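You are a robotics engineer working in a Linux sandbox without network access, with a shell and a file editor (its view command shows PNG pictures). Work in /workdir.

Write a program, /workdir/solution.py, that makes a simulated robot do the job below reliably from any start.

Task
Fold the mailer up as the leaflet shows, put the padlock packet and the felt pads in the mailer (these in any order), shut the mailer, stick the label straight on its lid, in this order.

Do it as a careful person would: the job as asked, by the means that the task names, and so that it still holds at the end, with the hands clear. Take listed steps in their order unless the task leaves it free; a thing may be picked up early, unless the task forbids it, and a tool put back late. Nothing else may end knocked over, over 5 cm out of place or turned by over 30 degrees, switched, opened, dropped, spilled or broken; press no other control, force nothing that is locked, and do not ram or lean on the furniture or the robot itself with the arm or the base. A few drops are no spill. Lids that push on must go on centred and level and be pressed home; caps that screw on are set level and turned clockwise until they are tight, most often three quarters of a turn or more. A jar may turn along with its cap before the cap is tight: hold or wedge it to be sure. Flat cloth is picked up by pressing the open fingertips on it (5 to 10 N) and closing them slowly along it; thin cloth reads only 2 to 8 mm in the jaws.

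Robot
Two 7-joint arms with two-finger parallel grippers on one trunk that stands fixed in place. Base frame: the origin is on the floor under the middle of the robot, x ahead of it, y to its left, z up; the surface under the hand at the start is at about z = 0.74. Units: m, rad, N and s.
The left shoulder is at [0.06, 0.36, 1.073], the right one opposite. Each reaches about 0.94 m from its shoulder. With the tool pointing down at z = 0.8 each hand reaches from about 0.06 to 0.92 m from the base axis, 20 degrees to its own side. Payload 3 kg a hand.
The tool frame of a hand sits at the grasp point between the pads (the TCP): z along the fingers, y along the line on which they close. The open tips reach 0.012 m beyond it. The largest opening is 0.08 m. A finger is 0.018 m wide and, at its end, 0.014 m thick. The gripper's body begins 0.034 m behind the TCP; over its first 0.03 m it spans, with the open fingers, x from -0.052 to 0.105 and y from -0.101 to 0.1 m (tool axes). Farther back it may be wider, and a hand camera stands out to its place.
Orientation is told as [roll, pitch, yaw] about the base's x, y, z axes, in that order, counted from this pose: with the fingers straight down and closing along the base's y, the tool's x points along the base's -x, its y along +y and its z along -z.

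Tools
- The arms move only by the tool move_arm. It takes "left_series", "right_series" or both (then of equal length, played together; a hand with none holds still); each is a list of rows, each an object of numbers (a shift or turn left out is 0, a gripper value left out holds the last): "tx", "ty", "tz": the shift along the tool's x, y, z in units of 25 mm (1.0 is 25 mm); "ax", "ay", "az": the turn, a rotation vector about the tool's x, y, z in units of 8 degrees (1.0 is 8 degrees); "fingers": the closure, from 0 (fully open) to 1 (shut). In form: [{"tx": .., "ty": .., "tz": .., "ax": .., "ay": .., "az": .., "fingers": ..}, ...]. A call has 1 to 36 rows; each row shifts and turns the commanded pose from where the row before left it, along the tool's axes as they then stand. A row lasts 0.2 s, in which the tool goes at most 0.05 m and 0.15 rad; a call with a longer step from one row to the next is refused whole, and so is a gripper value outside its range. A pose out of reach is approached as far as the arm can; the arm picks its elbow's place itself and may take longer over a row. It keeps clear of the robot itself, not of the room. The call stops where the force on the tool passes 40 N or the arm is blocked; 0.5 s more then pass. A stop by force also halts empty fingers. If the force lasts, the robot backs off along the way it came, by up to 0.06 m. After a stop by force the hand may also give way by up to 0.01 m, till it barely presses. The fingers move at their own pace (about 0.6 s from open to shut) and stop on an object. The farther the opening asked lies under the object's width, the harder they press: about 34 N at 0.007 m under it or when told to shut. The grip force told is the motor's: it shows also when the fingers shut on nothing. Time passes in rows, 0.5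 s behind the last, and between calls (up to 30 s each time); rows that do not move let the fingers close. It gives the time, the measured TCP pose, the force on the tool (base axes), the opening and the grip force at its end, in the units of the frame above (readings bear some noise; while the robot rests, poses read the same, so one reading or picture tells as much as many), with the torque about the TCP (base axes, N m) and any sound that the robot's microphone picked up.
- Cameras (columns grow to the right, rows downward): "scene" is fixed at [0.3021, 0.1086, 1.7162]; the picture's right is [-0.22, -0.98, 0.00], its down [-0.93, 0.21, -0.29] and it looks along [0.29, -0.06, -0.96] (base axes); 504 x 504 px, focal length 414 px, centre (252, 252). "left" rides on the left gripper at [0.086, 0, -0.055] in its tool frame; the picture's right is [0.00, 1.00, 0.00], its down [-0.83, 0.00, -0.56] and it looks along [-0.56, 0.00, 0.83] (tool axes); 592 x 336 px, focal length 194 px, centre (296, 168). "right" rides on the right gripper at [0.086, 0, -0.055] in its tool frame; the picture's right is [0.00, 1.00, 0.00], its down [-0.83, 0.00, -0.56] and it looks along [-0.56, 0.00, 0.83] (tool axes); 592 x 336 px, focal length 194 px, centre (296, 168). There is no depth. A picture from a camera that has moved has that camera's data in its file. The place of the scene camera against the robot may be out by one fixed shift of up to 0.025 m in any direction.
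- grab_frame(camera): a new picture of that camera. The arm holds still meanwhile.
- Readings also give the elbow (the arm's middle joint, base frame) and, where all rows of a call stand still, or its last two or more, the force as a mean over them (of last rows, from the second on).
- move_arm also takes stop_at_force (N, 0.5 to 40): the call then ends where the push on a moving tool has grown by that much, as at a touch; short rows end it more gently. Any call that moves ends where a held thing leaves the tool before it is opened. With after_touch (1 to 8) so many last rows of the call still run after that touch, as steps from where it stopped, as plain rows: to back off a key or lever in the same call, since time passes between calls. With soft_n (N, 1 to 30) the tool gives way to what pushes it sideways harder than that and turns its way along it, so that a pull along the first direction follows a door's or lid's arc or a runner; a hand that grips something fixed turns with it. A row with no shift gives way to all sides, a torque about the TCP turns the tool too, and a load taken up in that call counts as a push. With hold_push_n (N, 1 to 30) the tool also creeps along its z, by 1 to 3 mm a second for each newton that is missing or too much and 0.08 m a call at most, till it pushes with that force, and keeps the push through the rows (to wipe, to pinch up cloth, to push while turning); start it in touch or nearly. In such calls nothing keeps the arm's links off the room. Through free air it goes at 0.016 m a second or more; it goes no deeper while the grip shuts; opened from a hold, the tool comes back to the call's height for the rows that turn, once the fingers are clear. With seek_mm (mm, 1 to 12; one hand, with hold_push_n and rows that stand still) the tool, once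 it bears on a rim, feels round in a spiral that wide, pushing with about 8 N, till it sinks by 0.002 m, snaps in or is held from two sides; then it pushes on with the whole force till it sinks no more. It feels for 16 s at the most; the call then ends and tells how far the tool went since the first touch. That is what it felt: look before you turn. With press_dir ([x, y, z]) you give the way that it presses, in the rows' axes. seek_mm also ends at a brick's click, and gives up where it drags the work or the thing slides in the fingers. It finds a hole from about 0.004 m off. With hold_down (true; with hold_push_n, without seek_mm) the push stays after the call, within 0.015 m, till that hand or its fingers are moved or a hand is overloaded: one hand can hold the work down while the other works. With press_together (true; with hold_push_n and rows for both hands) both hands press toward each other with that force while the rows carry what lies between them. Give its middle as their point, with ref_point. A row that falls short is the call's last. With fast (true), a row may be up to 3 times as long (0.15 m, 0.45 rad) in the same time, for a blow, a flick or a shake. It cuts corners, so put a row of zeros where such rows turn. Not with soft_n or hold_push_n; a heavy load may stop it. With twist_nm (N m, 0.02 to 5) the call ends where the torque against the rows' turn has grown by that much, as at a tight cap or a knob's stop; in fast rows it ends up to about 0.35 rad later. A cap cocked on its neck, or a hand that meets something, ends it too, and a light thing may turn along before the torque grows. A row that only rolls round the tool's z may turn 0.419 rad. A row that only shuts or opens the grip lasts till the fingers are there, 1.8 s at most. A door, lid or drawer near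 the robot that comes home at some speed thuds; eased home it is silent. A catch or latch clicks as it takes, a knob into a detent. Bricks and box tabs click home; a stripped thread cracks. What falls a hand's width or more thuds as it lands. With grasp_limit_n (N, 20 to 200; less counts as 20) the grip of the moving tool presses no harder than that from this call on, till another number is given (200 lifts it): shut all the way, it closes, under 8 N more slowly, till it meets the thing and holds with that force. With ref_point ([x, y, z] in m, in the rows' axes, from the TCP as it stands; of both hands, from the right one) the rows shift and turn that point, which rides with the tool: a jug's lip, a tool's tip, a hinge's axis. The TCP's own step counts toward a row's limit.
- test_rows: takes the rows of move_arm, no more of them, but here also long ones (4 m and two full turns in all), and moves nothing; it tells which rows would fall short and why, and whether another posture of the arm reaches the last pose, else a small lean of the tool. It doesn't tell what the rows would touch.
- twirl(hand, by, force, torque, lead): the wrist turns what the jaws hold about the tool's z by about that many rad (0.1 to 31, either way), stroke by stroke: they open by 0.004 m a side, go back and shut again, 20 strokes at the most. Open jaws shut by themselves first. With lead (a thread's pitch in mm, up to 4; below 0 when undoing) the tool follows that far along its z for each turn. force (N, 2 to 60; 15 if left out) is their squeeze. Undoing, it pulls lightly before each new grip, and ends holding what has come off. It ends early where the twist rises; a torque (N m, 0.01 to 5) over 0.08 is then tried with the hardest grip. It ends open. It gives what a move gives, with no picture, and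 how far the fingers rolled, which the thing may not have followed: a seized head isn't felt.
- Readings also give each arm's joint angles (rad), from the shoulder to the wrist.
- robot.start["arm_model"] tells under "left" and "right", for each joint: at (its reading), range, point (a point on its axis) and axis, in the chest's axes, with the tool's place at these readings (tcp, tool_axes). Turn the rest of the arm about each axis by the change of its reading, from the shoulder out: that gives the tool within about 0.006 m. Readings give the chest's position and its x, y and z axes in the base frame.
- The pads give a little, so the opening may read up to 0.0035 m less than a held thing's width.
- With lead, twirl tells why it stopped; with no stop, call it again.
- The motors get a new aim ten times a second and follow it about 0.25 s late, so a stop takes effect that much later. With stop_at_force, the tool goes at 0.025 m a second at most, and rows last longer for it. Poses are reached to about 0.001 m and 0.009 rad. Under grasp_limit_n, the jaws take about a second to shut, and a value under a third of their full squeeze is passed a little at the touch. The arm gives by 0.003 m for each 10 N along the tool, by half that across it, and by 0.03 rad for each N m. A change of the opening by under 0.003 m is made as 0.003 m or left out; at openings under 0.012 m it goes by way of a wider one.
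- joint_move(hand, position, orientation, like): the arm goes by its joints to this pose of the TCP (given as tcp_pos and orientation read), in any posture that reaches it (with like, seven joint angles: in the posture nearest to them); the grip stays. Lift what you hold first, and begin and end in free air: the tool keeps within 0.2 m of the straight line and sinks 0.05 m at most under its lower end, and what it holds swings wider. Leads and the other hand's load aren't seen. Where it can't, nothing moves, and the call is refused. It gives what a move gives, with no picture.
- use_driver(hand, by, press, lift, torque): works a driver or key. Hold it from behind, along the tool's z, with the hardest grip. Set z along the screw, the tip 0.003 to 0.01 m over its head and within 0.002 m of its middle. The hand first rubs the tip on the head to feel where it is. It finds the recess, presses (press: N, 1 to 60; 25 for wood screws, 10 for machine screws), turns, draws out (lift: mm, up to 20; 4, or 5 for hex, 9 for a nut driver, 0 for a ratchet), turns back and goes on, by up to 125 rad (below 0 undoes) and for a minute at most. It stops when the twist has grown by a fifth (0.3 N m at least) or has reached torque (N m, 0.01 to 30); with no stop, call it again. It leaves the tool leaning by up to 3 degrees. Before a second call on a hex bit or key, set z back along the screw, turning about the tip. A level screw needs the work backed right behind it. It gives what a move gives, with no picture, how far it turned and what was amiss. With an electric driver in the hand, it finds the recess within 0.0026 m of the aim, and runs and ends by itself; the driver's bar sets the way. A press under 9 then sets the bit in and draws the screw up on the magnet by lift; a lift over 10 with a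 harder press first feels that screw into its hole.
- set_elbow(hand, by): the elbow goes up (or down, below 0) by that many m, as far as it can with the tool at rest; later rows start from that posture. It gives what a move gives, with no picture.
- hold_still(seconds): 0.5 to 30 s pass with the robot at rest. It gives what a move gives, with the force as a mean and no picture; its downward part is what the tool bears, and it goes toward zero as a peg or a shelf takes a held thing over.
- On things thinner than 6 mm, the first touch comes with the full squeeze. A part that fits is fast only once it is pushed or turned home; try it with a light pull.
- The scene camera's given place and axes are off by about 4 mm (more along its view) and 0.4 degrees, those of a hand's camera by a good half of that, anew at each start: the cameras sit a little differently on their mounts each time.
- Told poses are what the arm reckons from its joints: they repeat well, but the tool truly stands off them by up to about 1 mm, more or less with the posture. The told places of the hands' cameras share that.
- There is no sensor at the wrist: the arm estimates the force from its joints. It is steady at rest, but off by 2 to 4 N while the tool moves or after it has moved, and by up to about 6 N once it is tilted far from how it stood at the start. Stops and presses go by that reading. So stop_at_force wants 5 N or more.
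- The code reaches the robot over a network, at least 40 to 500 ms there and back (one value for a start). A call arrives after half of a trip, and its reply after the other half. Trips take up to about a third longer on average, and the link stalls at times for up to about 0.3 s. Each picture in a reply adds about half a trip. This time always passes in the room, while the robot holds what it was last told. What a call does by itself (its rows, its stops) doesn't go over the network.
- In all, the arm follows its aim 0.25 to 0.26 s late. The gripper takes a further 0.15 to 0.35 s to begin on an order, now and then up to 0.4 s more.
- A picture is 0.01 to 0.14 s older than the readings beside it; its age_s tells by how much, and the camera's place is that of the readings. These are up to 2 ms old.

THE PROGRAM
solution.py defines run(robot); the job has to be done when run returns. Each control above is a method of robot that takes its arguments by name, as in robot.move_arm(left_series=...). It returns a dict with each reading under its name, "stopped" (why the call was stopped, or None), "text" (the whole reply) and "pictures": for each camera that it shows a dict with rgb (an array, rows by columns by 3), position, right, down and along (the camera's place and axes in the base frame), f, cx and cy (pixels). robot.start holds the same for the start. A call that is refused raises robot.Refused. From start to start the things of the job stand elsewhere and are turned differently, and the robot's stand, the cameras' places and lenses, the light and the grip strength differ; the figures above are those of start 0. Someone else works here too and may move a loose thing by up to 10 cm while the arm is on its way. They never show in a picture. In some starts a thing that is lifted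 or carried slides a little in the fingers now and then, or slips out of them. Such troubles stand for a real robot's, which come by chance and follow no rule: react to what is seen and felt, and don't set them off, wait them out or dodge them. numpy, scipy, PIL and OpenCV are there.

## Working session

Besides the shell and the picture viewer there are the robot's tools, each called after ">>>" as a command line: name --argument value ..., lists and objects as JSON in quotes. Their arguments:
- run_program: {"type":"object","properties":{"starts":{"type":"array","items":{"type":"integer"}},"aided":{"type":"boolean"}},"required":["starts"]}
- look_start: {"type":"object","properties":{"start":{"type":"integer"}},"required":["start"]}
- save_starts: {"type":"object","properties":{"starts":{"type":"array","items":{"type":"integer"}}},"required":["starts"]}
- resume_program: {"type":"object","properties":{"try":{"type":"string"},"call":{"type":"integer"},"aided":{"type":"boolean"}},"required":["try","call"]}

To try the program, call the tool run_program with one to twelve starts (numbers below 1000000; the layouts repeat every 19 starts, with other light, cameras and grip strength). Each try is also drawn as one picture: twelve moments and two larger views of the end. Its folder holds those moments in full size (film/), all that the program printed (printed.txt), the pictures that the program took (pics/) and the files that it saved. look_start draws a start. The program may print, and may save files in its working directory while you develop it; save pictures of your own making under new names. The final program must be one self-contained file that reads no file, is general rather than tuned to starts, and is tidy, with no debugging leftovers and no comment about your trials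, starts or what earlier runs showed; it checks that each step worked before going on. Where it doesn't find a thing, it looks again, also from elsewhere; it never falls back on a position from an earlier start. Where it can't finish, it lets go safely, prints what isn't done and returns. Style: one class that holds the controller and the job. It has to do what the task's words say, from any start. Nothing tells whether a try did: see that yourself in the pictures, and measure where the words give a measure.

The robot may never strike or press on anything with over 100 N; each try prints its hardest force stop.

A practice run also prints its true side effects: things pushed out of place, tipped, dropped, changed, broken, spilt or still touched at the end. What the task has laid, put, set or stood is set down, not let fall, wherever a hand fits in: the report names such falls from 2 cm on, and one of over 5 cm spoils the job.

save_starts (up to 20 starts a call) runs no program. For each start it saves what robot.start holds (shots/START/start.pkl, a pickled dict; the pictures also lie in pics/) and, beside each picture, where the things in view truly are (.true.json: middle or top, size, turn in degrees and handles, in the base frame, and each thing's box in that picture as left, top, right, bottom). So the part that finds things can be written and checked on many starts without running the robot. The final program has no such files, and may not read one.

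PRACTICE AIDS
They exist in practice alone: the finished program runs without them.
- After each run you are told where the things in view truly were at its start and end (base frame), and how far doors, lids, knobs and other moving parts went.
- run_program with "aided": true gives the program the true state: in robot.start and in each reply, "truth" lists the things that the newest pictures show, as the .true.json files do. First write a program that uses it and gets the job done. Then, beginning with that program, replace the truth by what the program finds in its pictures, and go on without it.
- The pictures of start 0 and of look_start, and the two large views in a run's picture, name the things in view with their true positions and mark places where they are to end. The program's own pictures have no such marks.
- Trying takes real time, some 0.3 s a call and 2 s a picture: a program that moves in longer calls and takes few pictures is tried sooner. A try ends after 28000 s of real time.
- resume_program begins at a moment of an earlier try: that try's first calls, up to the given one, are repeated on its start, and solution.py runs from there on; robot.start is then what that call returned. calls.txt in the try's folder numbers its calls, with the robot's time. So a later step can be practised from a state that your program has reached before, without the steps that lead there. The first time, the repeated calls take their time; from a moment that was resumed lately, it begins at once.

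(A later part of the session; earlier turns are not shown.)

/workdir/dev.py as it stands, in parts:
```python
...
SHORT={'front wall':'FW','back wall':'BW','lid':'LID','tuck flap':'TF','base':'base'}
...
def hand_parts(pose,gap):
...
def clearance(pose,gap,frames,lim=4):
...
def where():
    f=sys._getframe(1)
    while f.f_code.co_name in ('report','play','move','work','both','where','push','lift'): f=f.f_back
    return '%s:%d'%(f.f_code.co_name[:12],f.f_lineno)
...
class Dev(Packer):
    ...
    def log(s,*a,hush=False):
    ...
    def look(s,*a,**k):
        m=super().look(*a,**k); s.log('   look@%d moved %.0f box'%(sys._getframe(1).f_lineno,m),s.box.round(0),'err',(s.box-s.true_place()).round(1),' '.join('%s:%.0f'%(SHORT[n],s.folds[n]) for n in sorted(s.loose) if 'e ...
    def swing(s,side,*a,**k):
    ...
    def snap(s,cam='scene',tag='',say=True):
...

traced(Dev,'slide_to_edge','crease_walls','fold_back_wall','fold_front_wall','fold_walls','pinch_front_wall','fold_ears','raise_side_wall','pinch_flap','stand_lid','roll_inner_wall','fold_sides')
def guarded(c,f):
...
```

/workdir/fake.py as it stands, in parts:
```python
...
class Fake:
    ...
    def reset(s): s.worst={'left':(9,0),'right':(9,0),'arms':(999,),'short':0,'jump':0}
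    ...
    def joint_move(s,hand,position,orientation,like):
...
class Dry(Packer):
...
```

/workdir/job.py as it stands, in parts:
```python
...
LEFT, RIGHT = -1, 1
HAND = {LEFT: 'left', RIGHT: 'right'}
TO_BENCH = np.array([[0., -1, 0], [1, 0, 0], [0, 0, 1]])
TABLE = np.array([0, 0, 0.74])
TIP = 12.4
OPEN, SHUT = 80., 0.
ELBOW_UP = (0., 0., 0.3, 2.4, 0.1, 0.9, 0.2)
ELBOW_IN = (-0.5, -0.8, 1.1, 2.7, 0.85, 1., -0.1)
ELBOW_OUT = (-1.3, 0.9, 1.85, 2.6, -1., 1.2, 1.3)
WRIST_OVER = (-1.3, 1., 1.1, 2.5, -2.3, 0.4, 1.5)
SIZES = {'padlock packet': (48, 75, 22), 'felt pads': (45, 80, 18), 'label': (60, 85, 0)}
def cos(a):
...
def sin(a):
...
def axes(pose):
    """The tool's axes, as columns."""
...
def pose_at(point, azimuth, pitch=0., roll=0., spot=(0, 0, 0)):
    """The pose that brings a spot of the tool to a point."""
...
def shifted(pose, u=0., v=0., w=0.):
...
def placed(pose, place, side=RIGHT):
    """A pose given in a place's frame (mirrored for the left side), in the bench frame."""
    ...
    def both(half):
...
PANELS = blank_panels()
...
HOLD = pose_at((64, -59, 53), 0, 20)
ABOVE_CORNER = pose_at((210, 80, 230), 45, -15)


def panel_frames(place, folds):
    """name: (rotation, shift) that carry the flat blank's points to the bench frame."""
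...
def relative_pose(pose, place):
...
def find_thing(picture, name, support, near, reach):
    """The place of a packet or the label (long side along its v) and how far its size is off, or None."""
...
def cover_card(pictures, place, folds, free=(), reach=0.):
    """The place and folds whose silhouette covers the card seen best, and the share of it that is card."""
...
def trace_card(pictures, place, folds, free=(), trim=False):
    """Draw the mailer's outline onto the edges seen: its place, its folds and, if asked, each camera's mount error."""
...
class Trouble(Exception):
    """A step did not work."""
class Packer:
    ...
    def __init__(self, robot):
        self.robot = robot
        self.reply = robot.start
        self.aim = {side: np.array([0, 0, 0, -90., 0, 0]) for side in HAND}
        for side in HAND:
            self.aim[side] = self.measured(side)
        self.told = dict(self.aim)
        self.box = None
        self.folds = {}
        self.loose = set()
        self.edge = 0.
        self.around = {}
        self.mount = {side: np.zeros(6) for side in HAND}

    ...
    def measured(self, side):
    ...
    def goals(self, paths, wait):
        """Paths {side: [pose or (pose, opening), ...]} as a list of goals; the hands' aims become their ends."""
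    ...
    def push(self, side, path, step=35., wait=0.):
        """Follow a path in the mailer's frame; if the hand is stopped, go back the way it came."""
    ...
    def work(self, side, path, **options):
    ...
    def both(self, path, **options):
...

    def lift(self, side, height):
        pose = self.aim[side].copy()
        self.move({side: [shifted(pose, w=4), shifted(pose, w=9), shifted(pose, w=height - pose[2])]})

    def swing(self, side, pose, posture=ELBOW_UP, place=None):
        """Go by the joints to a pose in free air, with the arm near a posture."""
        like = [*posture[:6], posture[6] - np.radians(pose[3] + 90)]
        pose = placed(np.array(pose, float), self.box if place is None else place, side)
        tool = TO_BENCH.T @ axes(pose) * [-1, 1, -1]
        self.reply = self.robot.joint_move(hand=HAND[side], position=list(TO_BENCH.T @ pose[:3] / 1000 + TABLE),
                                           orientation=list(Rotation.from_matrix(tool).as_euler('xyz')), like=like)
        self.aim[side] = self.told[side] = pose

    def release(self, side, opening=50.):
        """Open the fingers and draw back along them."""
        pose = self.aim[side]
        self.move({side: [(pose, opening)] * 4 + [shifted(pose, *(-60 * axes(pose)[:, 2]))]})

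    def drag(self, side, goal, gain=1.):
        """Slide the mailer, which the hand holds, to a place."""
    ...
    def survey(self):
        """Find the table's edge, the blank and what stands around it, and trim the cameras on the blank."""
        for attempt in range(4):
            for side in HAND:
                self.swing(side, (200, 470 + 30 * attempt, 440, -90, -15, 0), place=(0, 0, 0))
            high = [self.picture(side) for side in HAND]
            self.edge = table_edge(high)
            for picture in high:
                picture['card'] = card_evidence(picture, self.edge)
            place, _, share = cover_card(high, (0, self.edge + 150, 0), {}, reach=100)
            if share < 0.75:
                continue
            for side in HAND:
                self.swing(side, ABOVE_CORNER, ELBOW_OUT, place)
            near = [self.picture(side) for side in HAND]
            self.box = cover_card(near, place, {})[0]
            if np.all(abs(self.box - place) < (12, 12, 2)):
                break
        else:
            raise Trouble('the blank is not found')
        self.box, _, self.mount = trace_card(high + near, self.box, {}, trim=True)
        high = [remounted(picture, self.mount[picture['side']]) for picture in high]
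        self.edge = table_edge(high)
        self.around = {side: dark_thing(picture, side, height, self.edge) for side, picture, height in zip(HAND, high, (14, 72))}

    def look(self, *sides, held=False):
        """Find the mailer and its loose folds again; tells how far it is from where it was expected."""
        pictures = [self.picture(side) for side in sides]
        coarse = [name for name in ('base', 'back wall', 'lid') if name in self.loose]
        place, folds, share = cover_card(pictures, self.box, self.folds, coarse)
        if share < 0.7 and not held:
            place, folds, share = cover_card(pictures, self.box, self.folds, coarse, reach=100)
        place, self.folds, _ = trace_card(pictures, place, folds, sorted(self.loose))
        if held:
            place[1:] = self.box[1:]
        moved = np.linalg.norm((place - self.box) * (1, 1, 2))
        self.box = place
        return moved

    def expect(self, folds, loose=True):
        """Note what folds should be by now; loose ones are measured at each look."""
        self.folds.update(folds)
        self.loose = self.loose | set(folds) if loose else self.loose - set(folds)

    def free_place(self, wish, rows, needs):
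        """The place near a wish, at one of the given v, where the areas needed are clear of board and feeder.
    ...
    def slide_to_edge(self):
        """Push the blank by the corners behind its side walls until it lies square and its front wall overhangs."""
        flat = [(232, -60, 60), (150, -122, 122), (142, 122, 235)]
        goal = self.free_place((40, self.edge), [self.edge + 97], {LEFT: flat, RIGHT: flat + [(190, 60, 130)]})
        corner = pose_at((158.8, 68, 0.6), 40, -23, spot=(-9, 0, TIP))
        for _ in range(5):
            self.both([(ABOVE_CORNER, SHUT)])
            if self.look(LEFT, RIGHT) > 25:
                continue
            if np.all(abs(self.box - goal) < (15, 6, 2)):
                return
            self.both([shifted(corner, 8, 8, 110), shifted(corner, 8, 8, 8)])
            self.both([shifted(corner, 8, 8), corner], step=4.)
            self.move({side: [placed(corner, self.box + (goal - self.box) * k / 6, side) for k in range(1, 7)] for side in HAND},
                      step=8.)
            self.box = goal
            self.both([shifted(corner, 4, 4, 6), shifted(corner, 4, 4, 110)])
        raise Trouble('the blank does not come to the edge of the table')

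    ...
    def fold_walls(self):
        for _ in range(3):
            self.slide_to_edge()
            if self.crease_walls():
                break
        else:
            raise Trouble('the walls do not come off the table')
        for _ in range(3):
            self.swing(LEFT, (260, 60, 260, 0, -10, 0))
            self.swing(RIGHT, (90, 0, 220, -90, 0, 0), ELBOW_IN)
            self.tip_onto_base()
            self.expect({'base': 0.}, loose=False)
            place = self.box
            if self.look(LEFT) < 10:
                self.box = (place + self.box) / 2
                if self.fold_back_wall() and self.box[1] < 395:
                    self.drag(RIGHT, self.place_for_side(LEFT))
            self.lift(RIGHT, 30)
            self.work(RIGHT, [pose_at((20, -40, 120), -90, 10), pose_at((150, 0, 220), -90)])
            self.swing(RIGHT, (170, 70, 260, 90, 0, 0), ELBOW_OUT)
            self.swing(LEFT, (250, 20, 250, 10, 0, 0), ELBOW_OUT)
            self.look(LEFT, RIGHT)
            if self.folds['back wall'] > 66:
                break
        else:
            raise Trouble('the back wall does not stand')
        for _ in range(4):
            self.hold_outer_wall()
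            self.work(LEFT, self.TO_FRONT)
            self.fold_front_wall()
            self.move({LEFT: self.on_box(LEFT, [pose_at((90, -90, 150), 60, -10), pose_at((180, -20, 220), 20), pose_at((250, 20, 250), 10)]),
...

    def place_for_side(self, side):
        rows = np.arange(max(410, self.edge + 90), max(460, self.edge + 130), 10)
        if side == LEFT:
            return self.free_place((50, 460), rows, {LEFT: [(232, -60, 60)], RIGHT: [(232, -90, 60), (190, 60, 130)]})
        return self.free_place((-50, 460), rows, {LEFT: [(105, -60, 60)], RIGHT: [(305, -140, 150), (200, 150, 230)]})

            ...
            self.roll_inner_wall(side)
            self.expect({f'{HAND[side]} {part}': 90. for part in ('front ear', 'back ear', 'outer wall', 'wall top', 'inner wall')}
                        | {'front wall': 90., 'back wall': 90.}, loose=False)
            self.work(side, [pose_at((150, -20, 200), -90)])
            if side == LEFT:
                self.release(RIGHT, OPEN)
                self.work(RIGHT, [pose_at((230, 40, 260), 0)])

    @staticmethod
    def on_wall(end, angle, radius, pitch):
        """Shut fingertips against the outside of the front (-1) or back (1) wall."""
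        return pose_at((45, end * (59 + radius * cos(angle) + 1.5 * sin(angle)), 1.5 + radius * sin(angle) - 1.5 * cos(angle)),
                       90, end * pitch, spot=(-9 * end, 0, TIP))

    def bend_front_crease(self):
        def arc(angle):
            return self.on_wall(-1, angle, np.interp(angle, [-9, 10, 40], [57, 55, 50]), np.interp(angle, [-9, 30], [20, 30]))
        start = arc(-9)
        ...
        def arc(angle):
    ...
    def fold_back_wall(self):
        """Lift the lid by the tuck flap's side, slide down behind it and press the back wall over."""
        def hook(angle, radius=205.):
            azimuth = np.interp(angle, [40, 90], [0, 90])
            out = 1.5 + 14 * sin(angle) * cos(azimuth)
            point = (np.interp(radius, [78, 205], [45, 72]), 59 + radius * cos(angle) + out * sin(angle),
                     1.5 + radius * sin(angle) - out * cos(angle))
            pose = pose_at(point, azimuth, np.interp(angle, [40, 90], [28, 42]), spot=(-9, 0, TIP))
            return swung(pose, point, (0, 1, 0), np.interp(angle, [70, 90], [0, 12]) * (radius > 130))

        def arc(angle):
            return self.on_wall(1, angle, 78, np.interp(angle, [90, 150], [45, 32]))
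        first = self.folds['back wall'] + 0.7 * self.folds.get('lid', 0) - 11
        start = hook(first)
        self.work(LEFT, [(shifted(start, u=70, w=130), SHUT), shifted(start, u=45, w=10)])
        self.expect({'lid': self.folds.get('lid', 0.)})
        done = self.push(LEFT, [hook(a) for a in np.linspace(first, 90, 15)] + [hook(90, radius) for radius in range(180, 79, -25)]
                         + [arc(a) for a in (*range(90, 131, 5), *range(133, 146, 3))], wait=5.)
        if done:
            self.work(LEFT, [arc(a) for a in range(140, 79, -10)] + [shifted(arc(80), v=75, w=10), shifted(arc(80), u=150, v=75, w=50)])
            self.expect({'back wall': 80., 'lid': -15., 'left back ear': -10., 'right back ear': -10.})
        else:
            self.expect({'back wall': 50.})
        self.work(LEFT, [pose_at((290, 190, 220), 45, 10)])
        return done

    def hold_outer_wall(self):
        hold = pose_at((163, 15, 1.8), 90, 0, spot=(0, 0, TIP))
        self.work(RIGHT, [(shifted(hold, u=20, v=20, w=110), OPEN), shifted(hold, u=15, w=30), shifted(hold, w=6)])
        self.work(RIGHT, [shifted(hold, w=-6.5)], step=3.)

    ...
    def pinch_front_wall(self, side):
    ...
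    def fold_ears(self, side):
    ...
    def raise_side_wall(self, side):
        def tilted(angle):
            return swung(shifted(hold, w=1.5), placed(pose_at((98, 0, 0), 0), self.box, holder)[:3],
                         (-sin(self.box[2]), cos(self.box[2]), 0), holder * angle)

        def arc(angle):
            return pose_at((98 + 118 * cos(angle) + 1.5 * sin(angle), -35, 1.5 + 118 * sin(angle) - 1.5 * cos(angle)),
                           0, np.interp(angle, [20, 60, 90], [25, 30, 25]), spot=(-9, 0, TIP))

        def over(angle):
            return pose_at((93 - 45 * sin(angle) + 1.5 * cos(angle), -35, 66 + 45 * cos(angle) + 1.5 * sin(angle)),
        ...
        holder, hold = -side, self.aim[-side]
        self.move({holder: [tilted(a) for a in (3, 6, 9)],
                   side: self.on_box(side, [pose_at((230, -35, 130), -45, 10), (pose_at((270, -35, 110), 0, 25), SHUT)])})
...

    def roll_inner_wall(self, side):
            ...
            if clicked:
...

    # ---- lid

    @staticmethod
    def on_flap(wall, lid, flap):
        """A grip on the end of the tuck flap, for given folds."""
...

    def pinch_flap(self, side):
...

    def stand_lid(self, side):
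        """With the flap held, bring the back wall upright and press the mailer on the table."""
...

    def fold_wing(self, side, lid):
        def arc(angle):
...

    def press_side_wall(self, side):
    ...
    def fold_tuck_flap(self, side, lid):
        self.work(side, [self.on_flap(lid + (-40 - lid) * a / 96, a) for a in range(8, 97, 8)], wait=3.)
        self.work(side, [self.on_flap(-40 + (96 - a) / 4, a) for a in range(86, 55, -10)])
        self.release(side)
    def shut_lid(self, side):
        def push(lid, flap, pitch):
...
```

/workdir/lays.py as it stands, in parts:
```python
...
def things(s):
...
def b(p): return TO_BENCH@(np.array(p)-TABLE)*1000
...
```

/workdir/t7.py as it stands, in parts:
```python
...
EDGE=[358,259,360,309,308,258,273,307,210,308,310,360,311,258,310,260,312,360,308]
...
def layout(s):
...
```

```bash
cd /workdir && cp job.py job_old4.py && export OMP_NUM_THREADS=1 OPENBLAS_NUM_THREADS=1 && python - <<'E'
s=open('job.py').read()
def rep(a,b,n=1):
    global s
    assert s.count(a)>=1,a
    s=s.replace(a,b)
def between(a,b,new):
    global s
    i=s.index(a); j=s.index(b,i) if b else len(s); s=s[:i]+new+s[j:]

between("    def swing(self","    def release(",'''    def swing(self, side, pose, posture=ELBOW_OUT, place=None):
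        """Rise above everything, go by the joints to a pose with the arm near a posture, and come down to it."""
        like = [*posture[:6], posture[6] - np.radians(pose[3] + 90)]
        pose = placed(np.array(pose, float), self.box if place is None else place, side)
        tool = TO_BENCH.T @ axes(pose) * [-1, 1, -1]
        for height in (SAFE, SAFE + 50, SAFE + 100):
            if self.aim[side][2] < height - 20:
                self.move({side: [shifted(self.aim[side], w=height - self.aim[side][2])]}, step=45.)
            above = shifted(pose, w=max(0, height - pose[2]))
            try:
                self.reply = self.robot.joint_move(hand=HAND[side], position=list(TO_BENCH.T @ above[:3] / 1000 + TABLE),
                                                   orientation=list(Rotation.from_matrix(tool).as_euler('xyz')), like=like)
            except self.robot.Refused:
                continue
            self.aim[side] = self.told[side] = above
            break
        if not np.allclose(self.aim[side], pose):
            self.move({side: [above, pose]}, step=45.)

''')
rep("TIP = 12.4\n","TIP = 12.4\nSAFE = 280.\n")
rep("self.swing(side, (200, 470 + 30 * attempt, 440, -90, -15, 0), place=(0, 0, 0))","self.swing(side, (200, 470 + 30 * attempt, 440, -90, -15, 0), ELBOW_UP, (0, 0, 0))")
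rep("self.swing(side, ABOVE_CORNER, ELBOW_OUT, place)","self.swing(side, ABOVE_CORNER, place=place)")
rep("self.swing(LEFT, (260, 60, 260, 0, -10, 0))","self.swing(LEFT, (260, 60, 260, 0, -10, 0), ELBOW_UP)")
rep("self.swing(RIGHT, (90, 0, 220, -90, 0, 0), ELBOW_IN)","self.swing(RIGHT, (90, 0, SAFE, -90, 0, 0), ELBOW_IN)")
rep("""                if self.fold_back_wall() and self.box[1] < 395:
                    self.drag(RIGHT, self.place_for_side(LEFT))
""","""                self.fold_back_wall()
""")
rep("""pose_at((150, 0, 220), -90)])
            self.swing(RIGHT, (170, 70, 260, 90, 0, 0), ELBOW_OUT)
            self.swing(LEFT, (250, 20, 250, 10, 0, 0), ELBOW_OUT)
            self.look(LEFT, RIGHT)
""","""pose_at((150, 0, SAFE), -90)])
            self.swing(RIGHT, (170, 70, SAFE, 90, 0, 0))
            self.swing(LEFT, (250, 20, SAFE, 10, 0, 0))
            self.look(LEFT, RIGHT, unsure=['back wall'])
""")
rep("""        done = self.push(LEFT, [hook(a) for a in np.linspace(first, 90, 15)] + [hook(90, radius) for radius in range(180, 79, -25)]
                         + [arc(a) for a in (*range(90, 131, 5), *range(133, 146, 3))], wait=5.)
        if done:
""","""        if self.push(LEFT, [hook(a) for a in np.linspace(first, 90, 15)] + [hook(90, radius) for radius in range(180, 79, -25)]
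                     + [arc(a) for a in (*range(90, 131, 5), *range(133, 146, 3))], wait=5.):
""")
rep("""        self.work(LEFT, [pose_at((290, 190, 220), 45, 10)])
        return done
""","""        self.work(LEFT, [pose_at((290, 170, SAFE), 45, 10)])
""")
rep("+ [shifted(arc(80), v=75, w=10), shifted(arc(80), u=150, v=75, w=50)])\n            self.expect({'back wall': 80., 'lid': -15.,","+ [shifted(arc(80), v=70, w=10), shifted(arc(80), u=150, v=70, w=50)])\n            self.expect({'back wall': 75., 'lid': -13.,")
rep("hold = pose_at((163, 15, 1.8), 90, 0, spot=(0, 0, TIP))","hold = pose_at((163, 15, 1.8), 90, 15, spot=(9, 0, TIP))")
rep("""        self.look(LEFT, RIGHT)
        return self.folds.get('back wall', 0) > 17""","""        self.look(LEFT, RIGHT, unsure=[name for name in ('base', 'back wall') if name in self.folds])
        return self.folds.get('back wall', 0) > 17""")
between("    def look(self","    def expect(",'''    def look(self, *sides, held=False, unsure=()):
        """Find the mailer and its loose folds again; tells how far it is from where it was expected."""
        pictures = [self.picture(side) for side in sides]
        place, folds, self.share = cover_card(pictures, self.box, self.folds, unsure)
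        if self.share < 0.7 and not held:
            place, folds, self.share = cover_card(pictures, self.box, self.folds, unsure, reach=100)
        place, folds, _ = trace_card(pictures, place, folds, sorted(self.loose))
        if held:
            place[1:] = self.box[1:]
        if len(sides) == 2:
            self.folds = folds
        moved = np.linalg.norm((place - self.box) * (1, 1, 2))
        self.box = place
        return moved

''')
rep("        self.edge = 0.\n","        self.edge = 0.\n        self.share = 0.\n")
between("    def place_for_side","    @staticmethod\n    def on_wall",'''    def drag_clear(self, side, wish, needs):
        rows = np.arange(max(410, self.edge + 90), max(460, self.edge + 130), 10)
        self.drag(side, self.free_place((wish, 460), rows, needs))

    def fold_sides(self):
        self.work(LEFT, [pose_at((130, -50, 190), 0)])
        self.pinch_front_wall(LEFT)
        self.drag_clear(LEFT, 50, {LEFT: [(232, -60, 60)], RIGHT: [(232, -90, 60), (145, 60, 130)]})
        for side in (LEFT, RIGHT):
            self.swing(-side, (170, -40, 200, 0, 10, 0))
            if side == RIGHT:
                self.look(LEFT, RIGHT)
            self.pinch_front_wall(-side)
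            if side == LEFT:
                self.release(side)
                self.work(side, [pose_at((220, -20, SAFE), 0, 0)])
            else:
                self.drag_clear(LEFT, -50, {LEFT: [(105, -60, 60)], RIGHT: [(305, -140, 150), (200, 150, 230)]})
            self.swing(side, (250, 0, 200, -30, 0, 0))
            self.look(side, held=True)
            self.fold_ears(side)
            self.raise_side_wall(side)
            if side == LEFT:
                self.release(RIGHT)
                self.both([ASIDE])
                self.look(LEFT, RIGHT)
                self.pinch_flap(RIGHT)
                self.stand_lid(RIGHT, -12.)
                self.look(LEFT)
            if not self.roll_inner_wall(side):
                raise Trouble('the side wall does not lock')
            self.expect({f'{HAND[side]} {part}': 90. for part in ('front ear', 'back ear', 'outer wall', 'wall top', 'inner wall')}
                        | {'front wall': 90., 'back wall': 90.}, loose=False)
            self.work(side, [pose_at((150, -20, 200), -90)])
            if side == LEFT:
                self.release(RIGHT, OPEN)
                self.work(RIGHT, [ASIDE])
        self.drag_clear(LEFT, 0, {LEFT: [(235, -140, 190)], RIGHT: [(230, -30, 30), (141, -60, 130)]})
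        self.release(LEFT)

''')
rep("ABOVE_CORNER = pose_at((210, 80, 230), 45, -15)\n","ABOVE_CORNER = pose_at((210, 80, 230), 45, -15)\nASIDE = pose_at((230, 20, 240), 0)\n")
rep("placed(pose_at((98, 0, 0), 0), self.box, holder)[:3]","placed(pose_at((160, 0, 0), 0), self.box, holder)[:3]")
rep("[tilted(a) for a in (3, 6, 9)]","[tilted(a) for a in (3, 6, 9.5)]")
between("    def stand_lid","    def fold_wing",'''    def stand_lid(self, side, lid):
        """With the flap held, bring the back wall upright and the lid to an angle, and press the mailer on the table."""
        now = np.array([self.folds['back wall'], self.folds['lid'], 0])
        now[2] = max(0, 70 - now[0] - now[1]) / 2
        goal = np.array([90.5, lid, 8])
        self.work(side, [self.on_flap(*(now + (goal - now) * k / 6)) for k in range(1, 7)] + [shifted(self.on_flap(*goal), w=-2.5)], step=8.)
        self.expect({'lid': lid, 'tuck flap': 8.})
        self.folds['back wall'] = 90.

    def close_mailer(self):
        for side in (RIGHT, LEFT):
            for hand in HAND:
                self.swing(hand, ASIDE)
            self.look(LEFT, RIGHT)
            self.pinch_flap(-side)
            self.stand_lid(-side, -28.)
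            self.look(side)
            self.fold_wing(side, -28.)
            self.expect({f'{HAND[side]} lid wing': 88.})
            if side == RIGHT:
                self.stand_lid(LEFT, -15.)
                self.release(LEFT, OPEN)
        self.work(LEFT, [ASIDE])
        self.look(LEFT)
        self.press_side_wall(LEFT)
        self.fold_tuck_flap(RIGHT, -28.)
        self.shut_lid(RIGHT)
        self.expect({'lid': 90., 'tuck flap': 90., 'left lid wing': 90., 'right lid wing': 90.}, loose=False)
        self.lift(LEFT, 130)
        self.both([ASIDE])
        self.look(LEFT, RIGHT)

''')
rep("""        self.work(side, [self.on_flap(lid + (-40 - lid) * a / 96, a) for a in range(8, 97, 8)], wait=3.)
        self.work(side, [self.on_flap(-40 + (96 - a) / 4, a) for a in range(86, 55, -10)])""",
"""        self.work(side, [self.on_flap(90, lid + (-40 - lid) * a / 96, a) for a in range(8, 97, 8)], wait=3.)
        self.work(side, [self.on_flap(90, -40 + (96 - a) / 4, a) for a in range(86, 55, -10)])""")
rep("    # ---- lid\n",'''    # ---- packets

    def find_packet(self, name):
        """Look for a packet over the board, then over the mailer and between the two."""
        board = self.around[LEFT].mean(axis=0)
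        for spot in (board, self.box[:2], (board + self.box[:2]) / 2 - (0, 80), board + (60, 60)):
            self.swing(LEFT, (-spot[0], spot[1] - 30, SAFE, -90, -10, 0), ELBOW_UP, (0, 0, 0))
            place, off = find_thing(self.picture(LEFT), name, 10, spot, 250)
            if off < 20:
                return place
        raise Trouble(f'the {name} cannot be found')

    def pick_packet(self, name):
        """Take a packet across its width, by its upper half; tells whether it is held."""
        width, _, height = SIZES[name]
        place = self.find_packet(name)
        for _ in range(3):
            over = pose_at((*place[:2], 115), (place[2] + 120) % 180 - 210)
            self.move({LEFT: [(shifted(over, w=max(0, self.aim[LEFT][2] - 140)), OPEN), over]})
            seen, off = find_thing(self.picture(LEFT), name, 14, place, 150)
            if off > 20:
                return False
            place, moved = seen, np.linalg.norm(seen[:2] - place[:2])
            if moved < 15:
                break
        over = pose_at((*place[:2], 115), over[3] + (place[2] - over[3]) % 180 - 90)
        self.move({LEFT: [(over, width + 24), shifted(over, w=-62)]})
        self.feel(LEFT, 45)
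        grip = shifted(self.aim[LEFT], w=height - 12)
        self.move({LEFT: [grip, grip, (grip, SHUT)]}, wait=1.2)
        held = abs(self.gap(LEFT) - width) < 6
        self.move({LEFT: [(grip, SHUT if held else OPEN)] * 4 + [shifted(grip, w=10), over]}, step=20.)
        return held

    def lay_packet(self, name, across):
        """Carry the packet round the lid and set it down in the mailer; tells whether it lies there."""
        width, _, height = SIZES[name]
        if relative_pose(self.aim[LEFT], self.box)[1] > 0:
            self.move({LEFT: [np.r_[min(self.aim[LEFT][0], self.box[0] - 255), self.box[1] - 10, self.aim[LEFT][2:]]]}, step=25.)
        self.move({LEFT: [placed(pose_at((-140, -20, 115), -90), self.box), placed(pose_at((across, -10, 115), -90), self.box)]}, step=25.)
        self.look(LEFT, RIGHT)
        hand = self.aim[LEFT]
        place, off = find_thing(self.picture(LEFT), name, hand[2] - height, hand, 80)
        if abs(self.gap(LEFT) - width) > 6:
            self.move({LEFT: [(hand, OPEN)]})
            return False
        slid = relative_pose(np.r_[place[:2], hand[2:]], self.box)[1] - relative_pose(hand, self.box)[1] if off < 20 else 0
        over = placed(pose_at((across, 1 - np.clip(slid, -12, 12), 115), -90), self.box)
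        self.move({LEFT: [over, shifted(over, w=-55)]}, step=20.)
        self.feel(LEFT, 26)
        down = self.aim[LEFT]
        self.move({LEFT: [(down, width + 8)] * 5 + [over]}, step=20.)
        self.move({LEFT: [(shifted(over, v=-15, w=30), OPEN)]}, wait=0.6)
        place, off = find_thing(self.picture(LEFT), name, 3, self.box, 150)
        return off < 25 and np.all(abs(relative_pose(np.r_[place[:2], hand[2:]], self.box)[:2] - (across, 0)) < (20, 14))

    def pack(self):
        self.swing(RIGHT, shifted(ASIDE, u=30))
        for name, across in (('padlock packet', 33), ('felt pads', -35)):
            if not any(self.pick_packet(name) and self.lay_packet(name, across) for _ in range(4)):
                raise Trouble(f'the {name} is not in the mailer')

    # ---- lid
''')
rep("    def lift(self",'''    def feel(self, side, depth):
        """Go down by a depth, or until something is touched."""
        self.play(self.goals({side: [shifted(self.aim[side], w=-depth)]}, 0.), 4., {'stop_at_force': 8.})
        self.aim[side] = self.told[side] = np.r_[self.aim[side][:2], self.measured(side)[2], self.aim[side][3:]]

    def lift(self''')
s+='''
    # ---- label

    @staticmethod
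    def on_label(v, w, opening=SHUT):
        """The tip of the lower finger's face at a point, the hand pointing forward and 50 degrees down."""
        return pose_at((0, v, w), 0, 0, 40, spot=(0, opening / 2, TIP)), opening

    def find_label(self):
        spot = self.around[RIGHT].mean(axis=0) - (0, 40)
        for attempt in range(4):
            self.swing(RIGHT, (spot[0], spot[1] + 10, SAFE - 70 + 40 * attempt, -90, -20, 0), ELBOW_UP, (0, 0, 0))
            place, off = find_thing(self.picture(RIGHT), 'label', 75, spot, 150)
            if off < 8:
                return place
        raise Trouble('the label cannot be found')

    def pick_label(self):
        """Bend the overhanging end up with the lower finger, pinch it and peel the label off."""
        place = self.find_label()

        def go(*steps, **options):
            self.move({RIGHT: [(placed(pose, place), opening) for pose, opening in (self.on_label(*step) for step in steps)]}, **options)
        self.swing(RIGHT, self.on_label(-60, 140, 28)[0], WRIST_OVER, place)
        go((-60, 110, 28), (-55, 63.5, 28))
        go((-33, 63.5, 28), *[(-31, 71, 20)] * 2, *[(-28, 79, 12)] * 2, (-23.5, 86, SHUT), step=4., wait=1.)
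        go((8, 140), (22, 165), step=5.)

    def lay_label(self):
        """Touch the far end down, lay the label on the lid and peel the finger off while the other hand holds it."""
        def hinge(angle, back=0., opening=SHUT):
            pose, _ = self.on_label(42.5 - 56.3 * cos(angle) - 13 * sin(40) - back, LID + 56.3 * sin(angle) + 13 * cos(40), opening)
            return shifted(pose, u=LABEL), opening
        self.work(RIGHT, [shifted(hinge(54)[0], u=120, w=70), shifted(hinge(54)[0], w=40)], step=25.)
        self.look(LEFT)
        self.work(RIGHT, [shifted(hinge(54)[0], w=10)])
        self.work(RIGHT, [hinge(a) for a in (54, 46, 38, 30, 22, 14, 8, 2)], step=4.)
        hold = pose_at((-LABEL, 24, LID - 1), 80, 50, spot=(9, 0, TIP))
        self.work(LEFT, [(pose_at((190, 120, 190), 70, 30), SHUT), shifted(hold, u=30, v=70, w=35), shifted(hold, v=15, w=10)])
        self.work(LEFT, [shifted(hold, w=3), shifted(hold, w=-4)], step=3.)
        self.work(RIGHT, [hinge(2, 0, opening) for opening in (5, 10, 10, 10)] + [hinge(3, 30, 10)], step=3.)
        self.work(RIGHT, [shifted(hinge(3, 60)[0], w=50)])
        self.work(LEFT, [shifted(hold, w=5), shifted(hold, v=40, w=40), pose_at((190, 120, 190), 70, 30), ASIDE])

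    def smooth_label(self):
        for v in (-28, 0, 28):
            touch = pose_at((LABEL, v, LID), -90, spot=(0, 0, TIP))
            self.work(RIGHT, [(shifted(touch, w=30), 22), shifted(touch, w=4)])
            self.work(RIGHT, [shifted(touch, w=-4)], step=3., wait=0.6)
            self.work(RIGHT, [shifted(touch, w=30)])

    def stick_label(self):
        self.pick_label()
        self.lay_label()
        self.swing(RIGHT, (LABEL + 40, -20, 200, -90, 0, 0))
        self.look(LEFT, RIGHT)
        self.smooth_label()
        self.work(RIGHT, [pose_at((LABEL, 0, 200), -90)])
'''
rep("SAFE = 280.\n","SAFE = 280.\nLID, LABEL = 66., 20.\n")
open('job.py','w').write(s)
s=open('dev.py').read()
s=s.replace("'roll_inner_wall','fold_sides')","'roll_inner_wall','fold_sides','pick_packet','lay_packet','pack','fold_wing','fold_tuck_flap','shut_lid','close_mailer','pick_label','lay_label','smooth_label')")
s=s.replace("'   look@%d moved %.0f box'%(sys._getframe(1).f_lineno,m)","'   look@%d moved %.0f share %.2f box'%(sys._getframe(1).f_lineno,m,s.share)")
s=s.replace("('report','play','move','work','both','where','push','lift')","('report','play','move','work','both','where','push','lift','go','feel')")
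open('dev.py','w').write(s)
E
cat > t3.py <<'E'
from fake import *
import sys,warnings; warnings.filterwarnings('ignore')
from t7 import layout,EDGE,things,b
import job
STAGES=os.environ.get('ST','wspcl')
class D(Dry):
    def look(s,*a,**k): return 0
    def picture(s,side): return None
    def gap(s,side): return 46.
    def feel(s,side,depth): s.move({side:[shifted(s.aim[side],w=-min(depth,27))]})
    def lay_packet(s,n,a): Packer.lay_packet(s,n,a); return True
    def watch(s,h):
        for k,Q in dev.hand_parts(s.robot.pose(h),s.robot.g[h]*1000).items():
            for n,O,H in (('feeder',s.around[RIGHT],78),('board',s.around[LEFT],37)):
                Q_=Q[Q[:,2]<H+1]
                if len(Q_):
                    d=np.linalg.norm(Q_[::3,None,:2]-O[None],axis=2).min()
                    if d<8: s.near[h[0]+':'+k+'/'+n]=min(s.near.get(h[0]+':'+k+'/'+n,99),d)
        if s.card:
            for c in dev.clearance(s.robot.pose(h),s.robot.g[h]*1000,panel_frames(s.box,s.folds),4):
                k,d=c.split(); k=h[0]+':'+k
                if k[2]!='f' or s.card>1: s.near[k]=min(s.near.get(k,99),float(d))
    def move(s,paths,**kw): Packer.move(s,paths,**kw)
    def play(s,goals,step,options):
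        paths=goals[0]; s.robot.watch=s.watch; s.near={}; s.robot.reset(); n=Packer.play(s,goals,step,options); w=s.robot.worst; o=''
        for h in paths:
            if w[HAND[h]][0]<0.06: o+=' %s:q%d'%(HAND[h][0],w[HAND[h]][1])
        if w['arms'][0]<8: o+=' arms %.0f %s/%s'%w['arms']
        if w['short']>1: o+=' SHORT %.0f'%w['short']
        if w['jump']>.6: o+=' jump'
        o+=''.join(' %s %.0f'%kv for kv in s.near.items())
        if o: s.out.append(dev.where()+o)
        return n
def one(s):
    c=D(Fake()); c.folds={}; c.out=[]; c.box,F_,B=layout(s); c.around={LEFT:B,RIGHT:F_}; c.edge=EDGE[s]; T=things(s); c.card=0
    def ft(p,name,sup,near,reach):
        if reach==80: return np.r_[near[:2],0],0
        t=T['address label' if name=='label' else name]; return np.r_[b(t['centre'])[:2],(t['yaw']+(90 if name=='label' else 0)+90)%180-90],0
    job.find_thing=ft
    if 'w' in STAGES:
        for h in HAND: c.swing(h,ABOVE_CORNER)
        c.fold_walls()
    else:
        c.box=np.array([40,c.edge+97,0.]); c.folds={'back wall':75,'lid':-13,'front wall':90}
        c.swing(LEFT,(250,20,250,10,0,0)); c.swing(RIGHT,(170,70,260,90,0,0))
    if 's' in STAGES: c.fold_sides()
    else:
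        c.drag_clear(LEFT, 0, {LEFT: [(235, -140, 190)], RIGHT: [(230, -30, 30), (141, -60, 130)]}); c.out=[]
        c.folds={k:90. for k in PANELS if 'wall' in k or 'ear' in k}; c.folds['lid']=-13
    c.out.append('place:0 %s'%c.box[:2])
    c.card=2
    if 'p' in STAGES: c.pack()
    c.card=0
    if 'c' in STAGES: c.close_mailer()
    else:
        c.folds={k:90. for k in PANELS if k!='base'}
        for h in HAND: c.swing(h,ASIDE)
    c.card=1
    if 'l' in STAGES: c.stick_label()
    return c.out+['time:9999 %.0f'%c.reply['time']]
if __name__=='__main__':
    from multiprocessing import Pool
    S=list(map(int,sys.argv[1:])) or range(19)
    with Pool(2) as p: R=p.map(one,S)
    by={}
    for s,out in zip(S,R):
        for o in out: k,v=o.split(' ',1); by.setdefault(k,[]).append('%d{%s}'%(s,v))
    for k,v in sorted(by.items(),key=lambda kv:int(kv[0].split(':')[1])): print(k,len(v),' '.join(v)[:int(os.environ.get('W',200))])
E
timeout 550 python t3.py 8 9 12 0
```

```text
place:0 4 8{[ 80. 420.]} 9{[130. 450.]} 12{[ 20. 450.]} 0{[ 20. 458.]}
swing:419 3 8{arms -3 l7/body} 9{arms -18 l7/body} 0{arms -40 l7/body}
swing:429 2 8{r:q4} 12{SHORT 316}
release:434 4 8{arms -14 l7/body} 9{arms -31 l7/body} 12{arms 4 l7/body} 0{arms -52 l7/body}
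drag:439 4 8{arms -13 l7/body} 9{arms -30 l7/body} 12{arms 4 l7/body} 0{arms -52 l7/body}
slide_to_edg:520 1 9{l:f+/board 5}
slide_to_edg:521 1 9{l:f+/board 4 l:f-/board 7}
fold_back_wa:672 4 8{arms 7 block/l7} 9{arms 7 block/l7} 12{arms 7 block/l7} 0{arms 7 block/l7}
roll_inner_w:757 4 8{arms 3 l7/body} 9{arms 3 l7/body} 12{arms 3 l7/body} 0{arms 3 l7/body}
pick_packet:797 8 8{l:f+/board 1 l:f-/board 0} 8{l:f+/board 0 l:f-/board 2} 9{l:f+/board 1 l:f-/board 1} 9{l:f+/board 1 l:f-/board 1} 12{l:f+/board 1 l:f-/board 0} 12{l:f+/board 0 l:f-/board 2} 0{l:f+/board 0 l:f-/boar
pick_packet:799 8 8{l:f+/board 3 l:f-/board 0} 8{l:f+/board 0 l:f-/board 2} 9{l:f+/board 3 l:f-/board 1} 9{l:f+/board 1 l:f-/board 2} 12{l:f+/board 3 l:f-/board 0} 12{l:f+/board 0 l:f-/board 2} 0{l:f+/board 0 l:f-/boar
pick_packet:801 8 8{l:f+/board 3 l:f-/board 1} 8{l:f+/board 2 l:f-/board 2} 9{l:f+/board 2 l:f-/board 1} 9{l:f+/board 1 l:f-/board 2} 12{l:f+/board 3 l:f-/board 1} 12{l:f+/board 2 l:f-/board 2} 0{l:f+/board 2 l:f-/boar
lay_packet:819 8 8{l:body/rOW 4 l:body/rWT 2 l:body/rIW 4} 8{l:body/lOW 4 l:body/lWT 2 l:body/lIW 4} 9{l:body/rOW 4 l:body/rWT 2 l:body/rIW 4} 9{l:body/lOW 4 l:body/lWT 2 l:body/lIW 4} 12{l:body/rOW 4 l:body/rWT 2 l:b
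shut_lid:908 4 8{r:q7} 9{SHORT 75} 12{r:q7 jump} 0{r:q7 jump}
shut_lid:909 4 8{r:q7} 9{SHORT 105} 12{r:q7} 0{r:q7}
shut_lid:910 4 8{r:q7} 9{SHORT 104} 12{r:q7} 0{r:q7}
pick_label:939 1 12{SHORT 309 jump}
time:9999 4 8{595} 9{593} 12{590} 0{600}
```

```bash
cd /workdir && export OMP_NUM_THREADS=1 OPENBLAS_NUM_THREADS=1 && python - <<'E'
s=open('job.py').read()
def rep(a,b,n=1):
    global s
    assert s.count(a)>=1,a
    s=s.replace(a,b)
rep("""        like = [*posture[:6], posture[6] - np.radians(pose[3] + 90)]
        pose = placed(np.array(pose, float), self.box if place is None else place, side)
""","""        place = self.box if place is None else place
        like = [*posture[:6], posture[6] - np.radians(pose[3] + 90 + side * place[2])]
        pose = placed(np.array(pose, float), place, side)
""")
rep("""            self.work(side, [pose_at((150, -20, 200), -90)])
            if side == LEFT:
                self.release(RIGHT, OPEN)
                self.work(RIGHT, [ASIDE])
        self.drag_clear(LEFT, 0,""","""            self.work(side, [pose_at((150, -20, 200), -90)])
            if side == LEFT:
                self.release(RIGHT, OPEN)
                self.work(RIGHT, [ASIDE])
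        self.swing(RIGHT, (370, 450, SAFE, 0, 0, 0), place=(0, 0, 0))
        self.drag_clear(LEFT, 0,""")
rep("""        self.shut_lid(RIGHT)
""","""        self.swing(RIGHT, (130, 0, SAFE, -90, -10, 0))
        self.shut_lid(RIGHT)
""")
open('job.py','w').write(s)
s=open('dev.py').read()
s=s.replace("'go','feel')","'go','feel','swing','release')")
open('dev.py','w').write(s)
s=open('t3.py').read()
s=s.replace("if d<8: s.near","if d<8 and 'pick_packet' not in dev.where(1): s.near").replace("if k[2]!='f' or s.card>1","if (k[2]!='f' or s.card>1) and float(d)<2")
s=s.replace("if d<8 and 'pick_packet' not in dev.where(1):","if d<8 and not (s.card==2 and n=='board' and k[0]=='f'):")
open('t3.py','w').write(s)
E
ST=spcl timeout 570 python t3.py 8 9 12 0 6 17 2 15
```

```text
place:0 8 8{[ 80. 420.]} 9{[130. 450.]} 12{[ 20. 450.]} 0{[ 20. 458.]} 6{[  0. 450.]} 17{[  0. 460.]} 2{[ 40. 460.]} 15{[-10. 440.]}
roll_inner_w:759 8 8{arms 3 l7/body} 9{arms 3 l7/body} 12{arms 3 l7/body} 0{arms 3 l7/body} 6{arms 3 l7/body} 17{arms 3 l7/body} 2{arms 3 l7/body} 15{arms 3 l7/body}
close_mailer:879 1 8{r:q2}
shut_lid:911 8 8{r:q7} 9{r:q7} 12{r:q7} 0{r:q7} 6{r:q7 arms -1 l7/body SHORT 61} 17{r:q7} 2{r:q7} 15{r:q7 jump}
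shut_lid:912 8 8{r:q7} 9{r:q7} 12{r:q7} 0{r:q7} 6{r:q7 arms -0 l7/body SHORT 85} 17{r:q7} 2{r:q7} 15{r:q7}
shut_lid:913 8 8{r:q7} 9{r:q7} 12{r:q7} 0{r:q7} 6{r:q7 arms 3 l7/body SHORT 87} 17{r:q7} 2{r:q7} 15{r:q7}
pick_label:941 1 8{r:q4}
lay_label:959 1 9{r:q4}
stick_label:972 1 9{r:q4}
time:9999 8 8{460} 9{460} 12{456} 0{463} 6{463} 17{465} 2{460} 15{462}
```

```bash
cd /workdir && export OMP_NUM_THREADS=1 OPENBLAS_NUM_THREADS=1 && sed -n 903,918p job.py && cat > t14.py <<'E'
from fake import *
def push(lid, flap, pitch):
    tool, shift = panel_frames((0, 0, 0), {'back wall': 90, 'lid': lid, 'tuck flap': flap})['tuck flap']
    return pose_at(tool @ (10, 268, 0) + shift, -90, pitch, spot=(-9, 0, TIP))
for P in (ELBOW_OUT,ELBOW_UP,ELBOW_IN):
  for box in ((0,450,0),(130,450,0),(80,420,0)):
    c=Dry(Fake()); c.verbose=False; c.box=np.array(box,float); c.swing(LEFT,pose_at((100, 0, 65.5), 0, 42, spot=(0, 0, TIP)))
    c.swing(RIGHT,(130, 0, SAFE, -90, -10, 0),P); o=''
    for a in ((-45,55,-20),(10,62,0),(50,78,20),(56,110,35),(74,103,35)):
        c.robot.reset(); c.work(RIGHT,[push(*a)]); o+=' | %s %.0f'%(c.robot.q['right'].round(1),c.robot.worst['arms'][0])
    print(box,o)
E
python t14.py
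```

```text
    def shut_lid(self, side):
        def push(lid, flap, pitch):
            tool, shift = panel_frames((0, 0, 0), {'back wall': 90, 'lid': lid, 'tuck flap': flap})['tuck flap']
            return pose_at(tool @ (10, 268, 0) + shift, -90, pitch, spot=(-9, 0, TIP))
        start = push(-45, 55, -20)
        self.work(side, [(shifted(start, u=70, v=-60, w=80), SHUT), shifted(start, v=15, w=60), shifted(start, v=15)])
        self.work(side, [push(lid, np.interp(lid, [0, 50], [58, 78]), np.interp(lid, [-30, 10, 50], [-20, 0, 20]))
                         for lid in range(-40, 51, 5)])
        self.work(side, [push(53, 88, 26), push(55, 100, 32), push(56, 110, 35)], step=5.)
        self.work(side, [push(60, 110, 35), push(65, 109, 35), push(70, 106, 35), push(74, 103, 35)], step=5.)
        self.work(side, [shifted(push(74, 103, 35), v=-12, w=4), pose_at((10, -75, 150), -90, 10)])
        top = pose_at((10, -40, 66), -90, 0, spot=(0, 0, TIP))
        self.work(side, [(shifted(top, w=70), 60), shifted(top, w=40)])
        self.work(side, [shifted(top, w=-5)], step=4., wait=2.)
        self.lift(side, 150)

(0, 450, 0)  | [-0.3  1.1  1.3  1.5 -0.7  1.5  1. ] 92 | [-0.7  0.8  1.5  2.2 -0.9  1.1  1.4] 37 | [-0.5  0.6  1.3  2.5 -1.4  0.8  1.9] 29 | [ 0.6  0.1  0.2  2.5 -1.4  0.5  2. ] 28 | [ 0.6  0.2  0.2  2.5 -1.4  0.5  2. ] 21
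(130, 450, 0)  | [-0.7  1.   1.4  1.8 -0.8  1.5  0.9] 92 | [-1.1  0.9  1.7  2.5 -1.   1.1  1.2] 37 | [-1.2  0.6  1.6  2.8 -1.6  0.8  1.8] 29 | [-1.1  1.   1.5  2.8 -2.1  1.2  2. ] 29 | [-1.   1.2  1.3  2.8 -2.3  1.3  2. ] 26
(80, 420, 0)  | [-0.6  1.   1.4  1.8 -0.8  1.4  1. ] 92 | [-1.   0.8  1.7  2.5 -1.   1.1  1.3] 37 | [-0.9  0.5  1.6  2.7 -1.5  0.7  1.9] 29 | [-1.4  0.5  2.   2.8 -1.6  0.8  1.9] 43 | [-1.4  0.5  2.   2.8 -1.6  0.8  1.9] 70
(0, 450, 0)  | [ 0.2  0.6  0.4  1.6 -0.   1.3  0.6] 92 | [ 0.3  0.1  0.5  2.3 -0.1  0.7  0.8] 37 | [ 0.5  0.2  0.3  2.5 -1.   0.4  1.7] 29 | [ 0.5  0.1  0.3  2.5 -1.4  0.5  2. ] 28 | [ 0.5  0.2  0.3  2.5 -1.4  0.5  2. ] 21
(130, 450, 0)  | [0.1 0.4 0.3 1.9 0.  1.2 0.4] 92 | [ 0.1 -0.1  0.4  2.5  0.1  0.7  0.5] 37 | [-0.4 -0.1  0.8  2.8 -1.1  0.1  1.6] 29 | [-1.  -0.8  1.7  2.9 -0.8 -0.5  1.7] 29 | [-1.1 -0.8  2.   2.9 -0.5 -0.5  1.5] 26
(80, 420, 0)  | [0.1 0.4 0.4 1.9 0.  1.2 0.5] 92 | [ 0.2 -0.1  0.5  2.5  0.1  0.7  0.6] 37 | [-0.1 -0.   0.8  2.8 -1.   0.2  1.7] 29 | [-0.9 -0.7  1.7  2.8 -0.9 -0.3  1.9] 29 | [-0.9 -0.9  1.8  2.8 -0.8 -0.4  2. ] 26
(0, 450, 0)  | [-1.9 -0.8  2.2  1.5  0.8  1.5  0.1] 92 | [-1.1 -0.5  1.8  2.3  0.7  0.9  0.3] 37 | [-0.9 -0.6  1.9  2.6  0.9  0.3  0.3] 29 | [-1.  -0.7  2.2  2.6  1.1 -0.   0.3] 29 | [-1.1 -0.7  2.4  2.5  1.1 -0.1  0.3] 26
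(130, 450, 0)  | [-2.  -0.6  2.2  1.8  0.6  1.4 -0. ] 92 | [-0.7 -0.3  1.3  2.5  0.4  0.7  0.2] 37 | [-0.8 -0.3  1.6  2.9  0.6  0.   0.3] 29 | [-1.3 -0.4  2.3  2.9  0.5 -0.4  0.6] 29 | [-1.5 -0.5  2.4  2.9  0.4 -0.5  0.7] 26
(80, 420, 0)  | [-1.8 -0.6  2.2  1.9  0.6  1.4  0.1] 92 | [-0.6 -0.3  1.3  2.5  0.4  0.7  0.4] 37 | [-0.6 -0.3  1.7  2.9  0.5  0.1  0.6] 29 | [-1.  -0.5  2.1  2.9  0.5 -0.3  0.7] 29 | [-1.2 -0.6  2.3  2.9  0.5 -0.4  0.8] 26
```

```bash
cd /workdir && export OMP_NUM_THREADS=1 OPENBLAS_NUM_THREADS=1 && python - <<'E'
s=open('job.py').read()
def rep(a,b,n=1):
    global s
    assert s.count(a)>=1,a
    s=s.replace(a,b)
rep("self.swing(RIGHT, (130, 0, SAFE, -90, -10, 0))","self.swing(RIGHT, (130, 20, SAFE + 20, -90, -10, 0), ELBOW_IN)")
rep("self.work(RIGHT, [shifted(hinge(54)[0], u=120, w=70), shifted(hinge(54)[0], w=40)], step=25.)","self.work(RIGHT, [shifted(hinge(54)[0], w=40)], step=25.)")
rep("""        self.lift(LEFT, 130)
        self.both([ASIDE])
""","""        self.lift(LEFT, 130)
        self.work(LEFT, [ASIDE])
        self.swing(RIGHT, ASIDE)
""")
rep("self.swing(RIGHT, self.on_label(-60, 140, 28)[0], WRIST_OVER, place)","self.swing(RIGHT, self.on_label(0, SAFE - 15, 28)[0], WRIST_OVER, place)")
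open('job.py','w').write(s)
E
ST=cl timeout 570 python t3.py 8 9 12 0 6 17 2 15; ST=w timeout 200 python t3.py 8 6
```

```text
place:0 8 8{[ 80. 420.]} 9{[130. 450.]} 12{[ 20. 450.]} 0{[ 20. 458.]} 6{[  0. 450.]} 17{[  0. 460.]} 2{[ 40. 460.]} 15{[-10. 440.]}
shut_lid:913 1 9{r:q6}
shut_lid:914 1 9{r:q6}
shut_lid:918 1 8{jump}
lay_label:960 1 9{r:q4}
stick_label:973 1 9{r:q4}
time:9999 8 8{195} 9{196} 12{193} 0{192} 6{194} 17{193} 2{193} 15{195}
place:0 2 8{[ 80. 420.]} 6{[  0. 450.]}
time:9999 2 8{163} 6{161}
```

```bash
cd /workdir && cat > solution.py <<'E'
import sys; sys.path.insert(0,'/workdir')
from dev import *
def run(robot):
    c=Dev(robot); c.quiet=True
    def f():
        c.survey(); c.log('edge',c.edge)
        c.fold_walls()
        c.fold_sides()
        c.things=('padlock packet','felt pads')
        c.pack()
        c.things=()
        c.close_mailer()
        c.things=('address label',)
        c.stick_label()
        c.snap()
    guarded(c,f)
E
```

```text
(no output)
```

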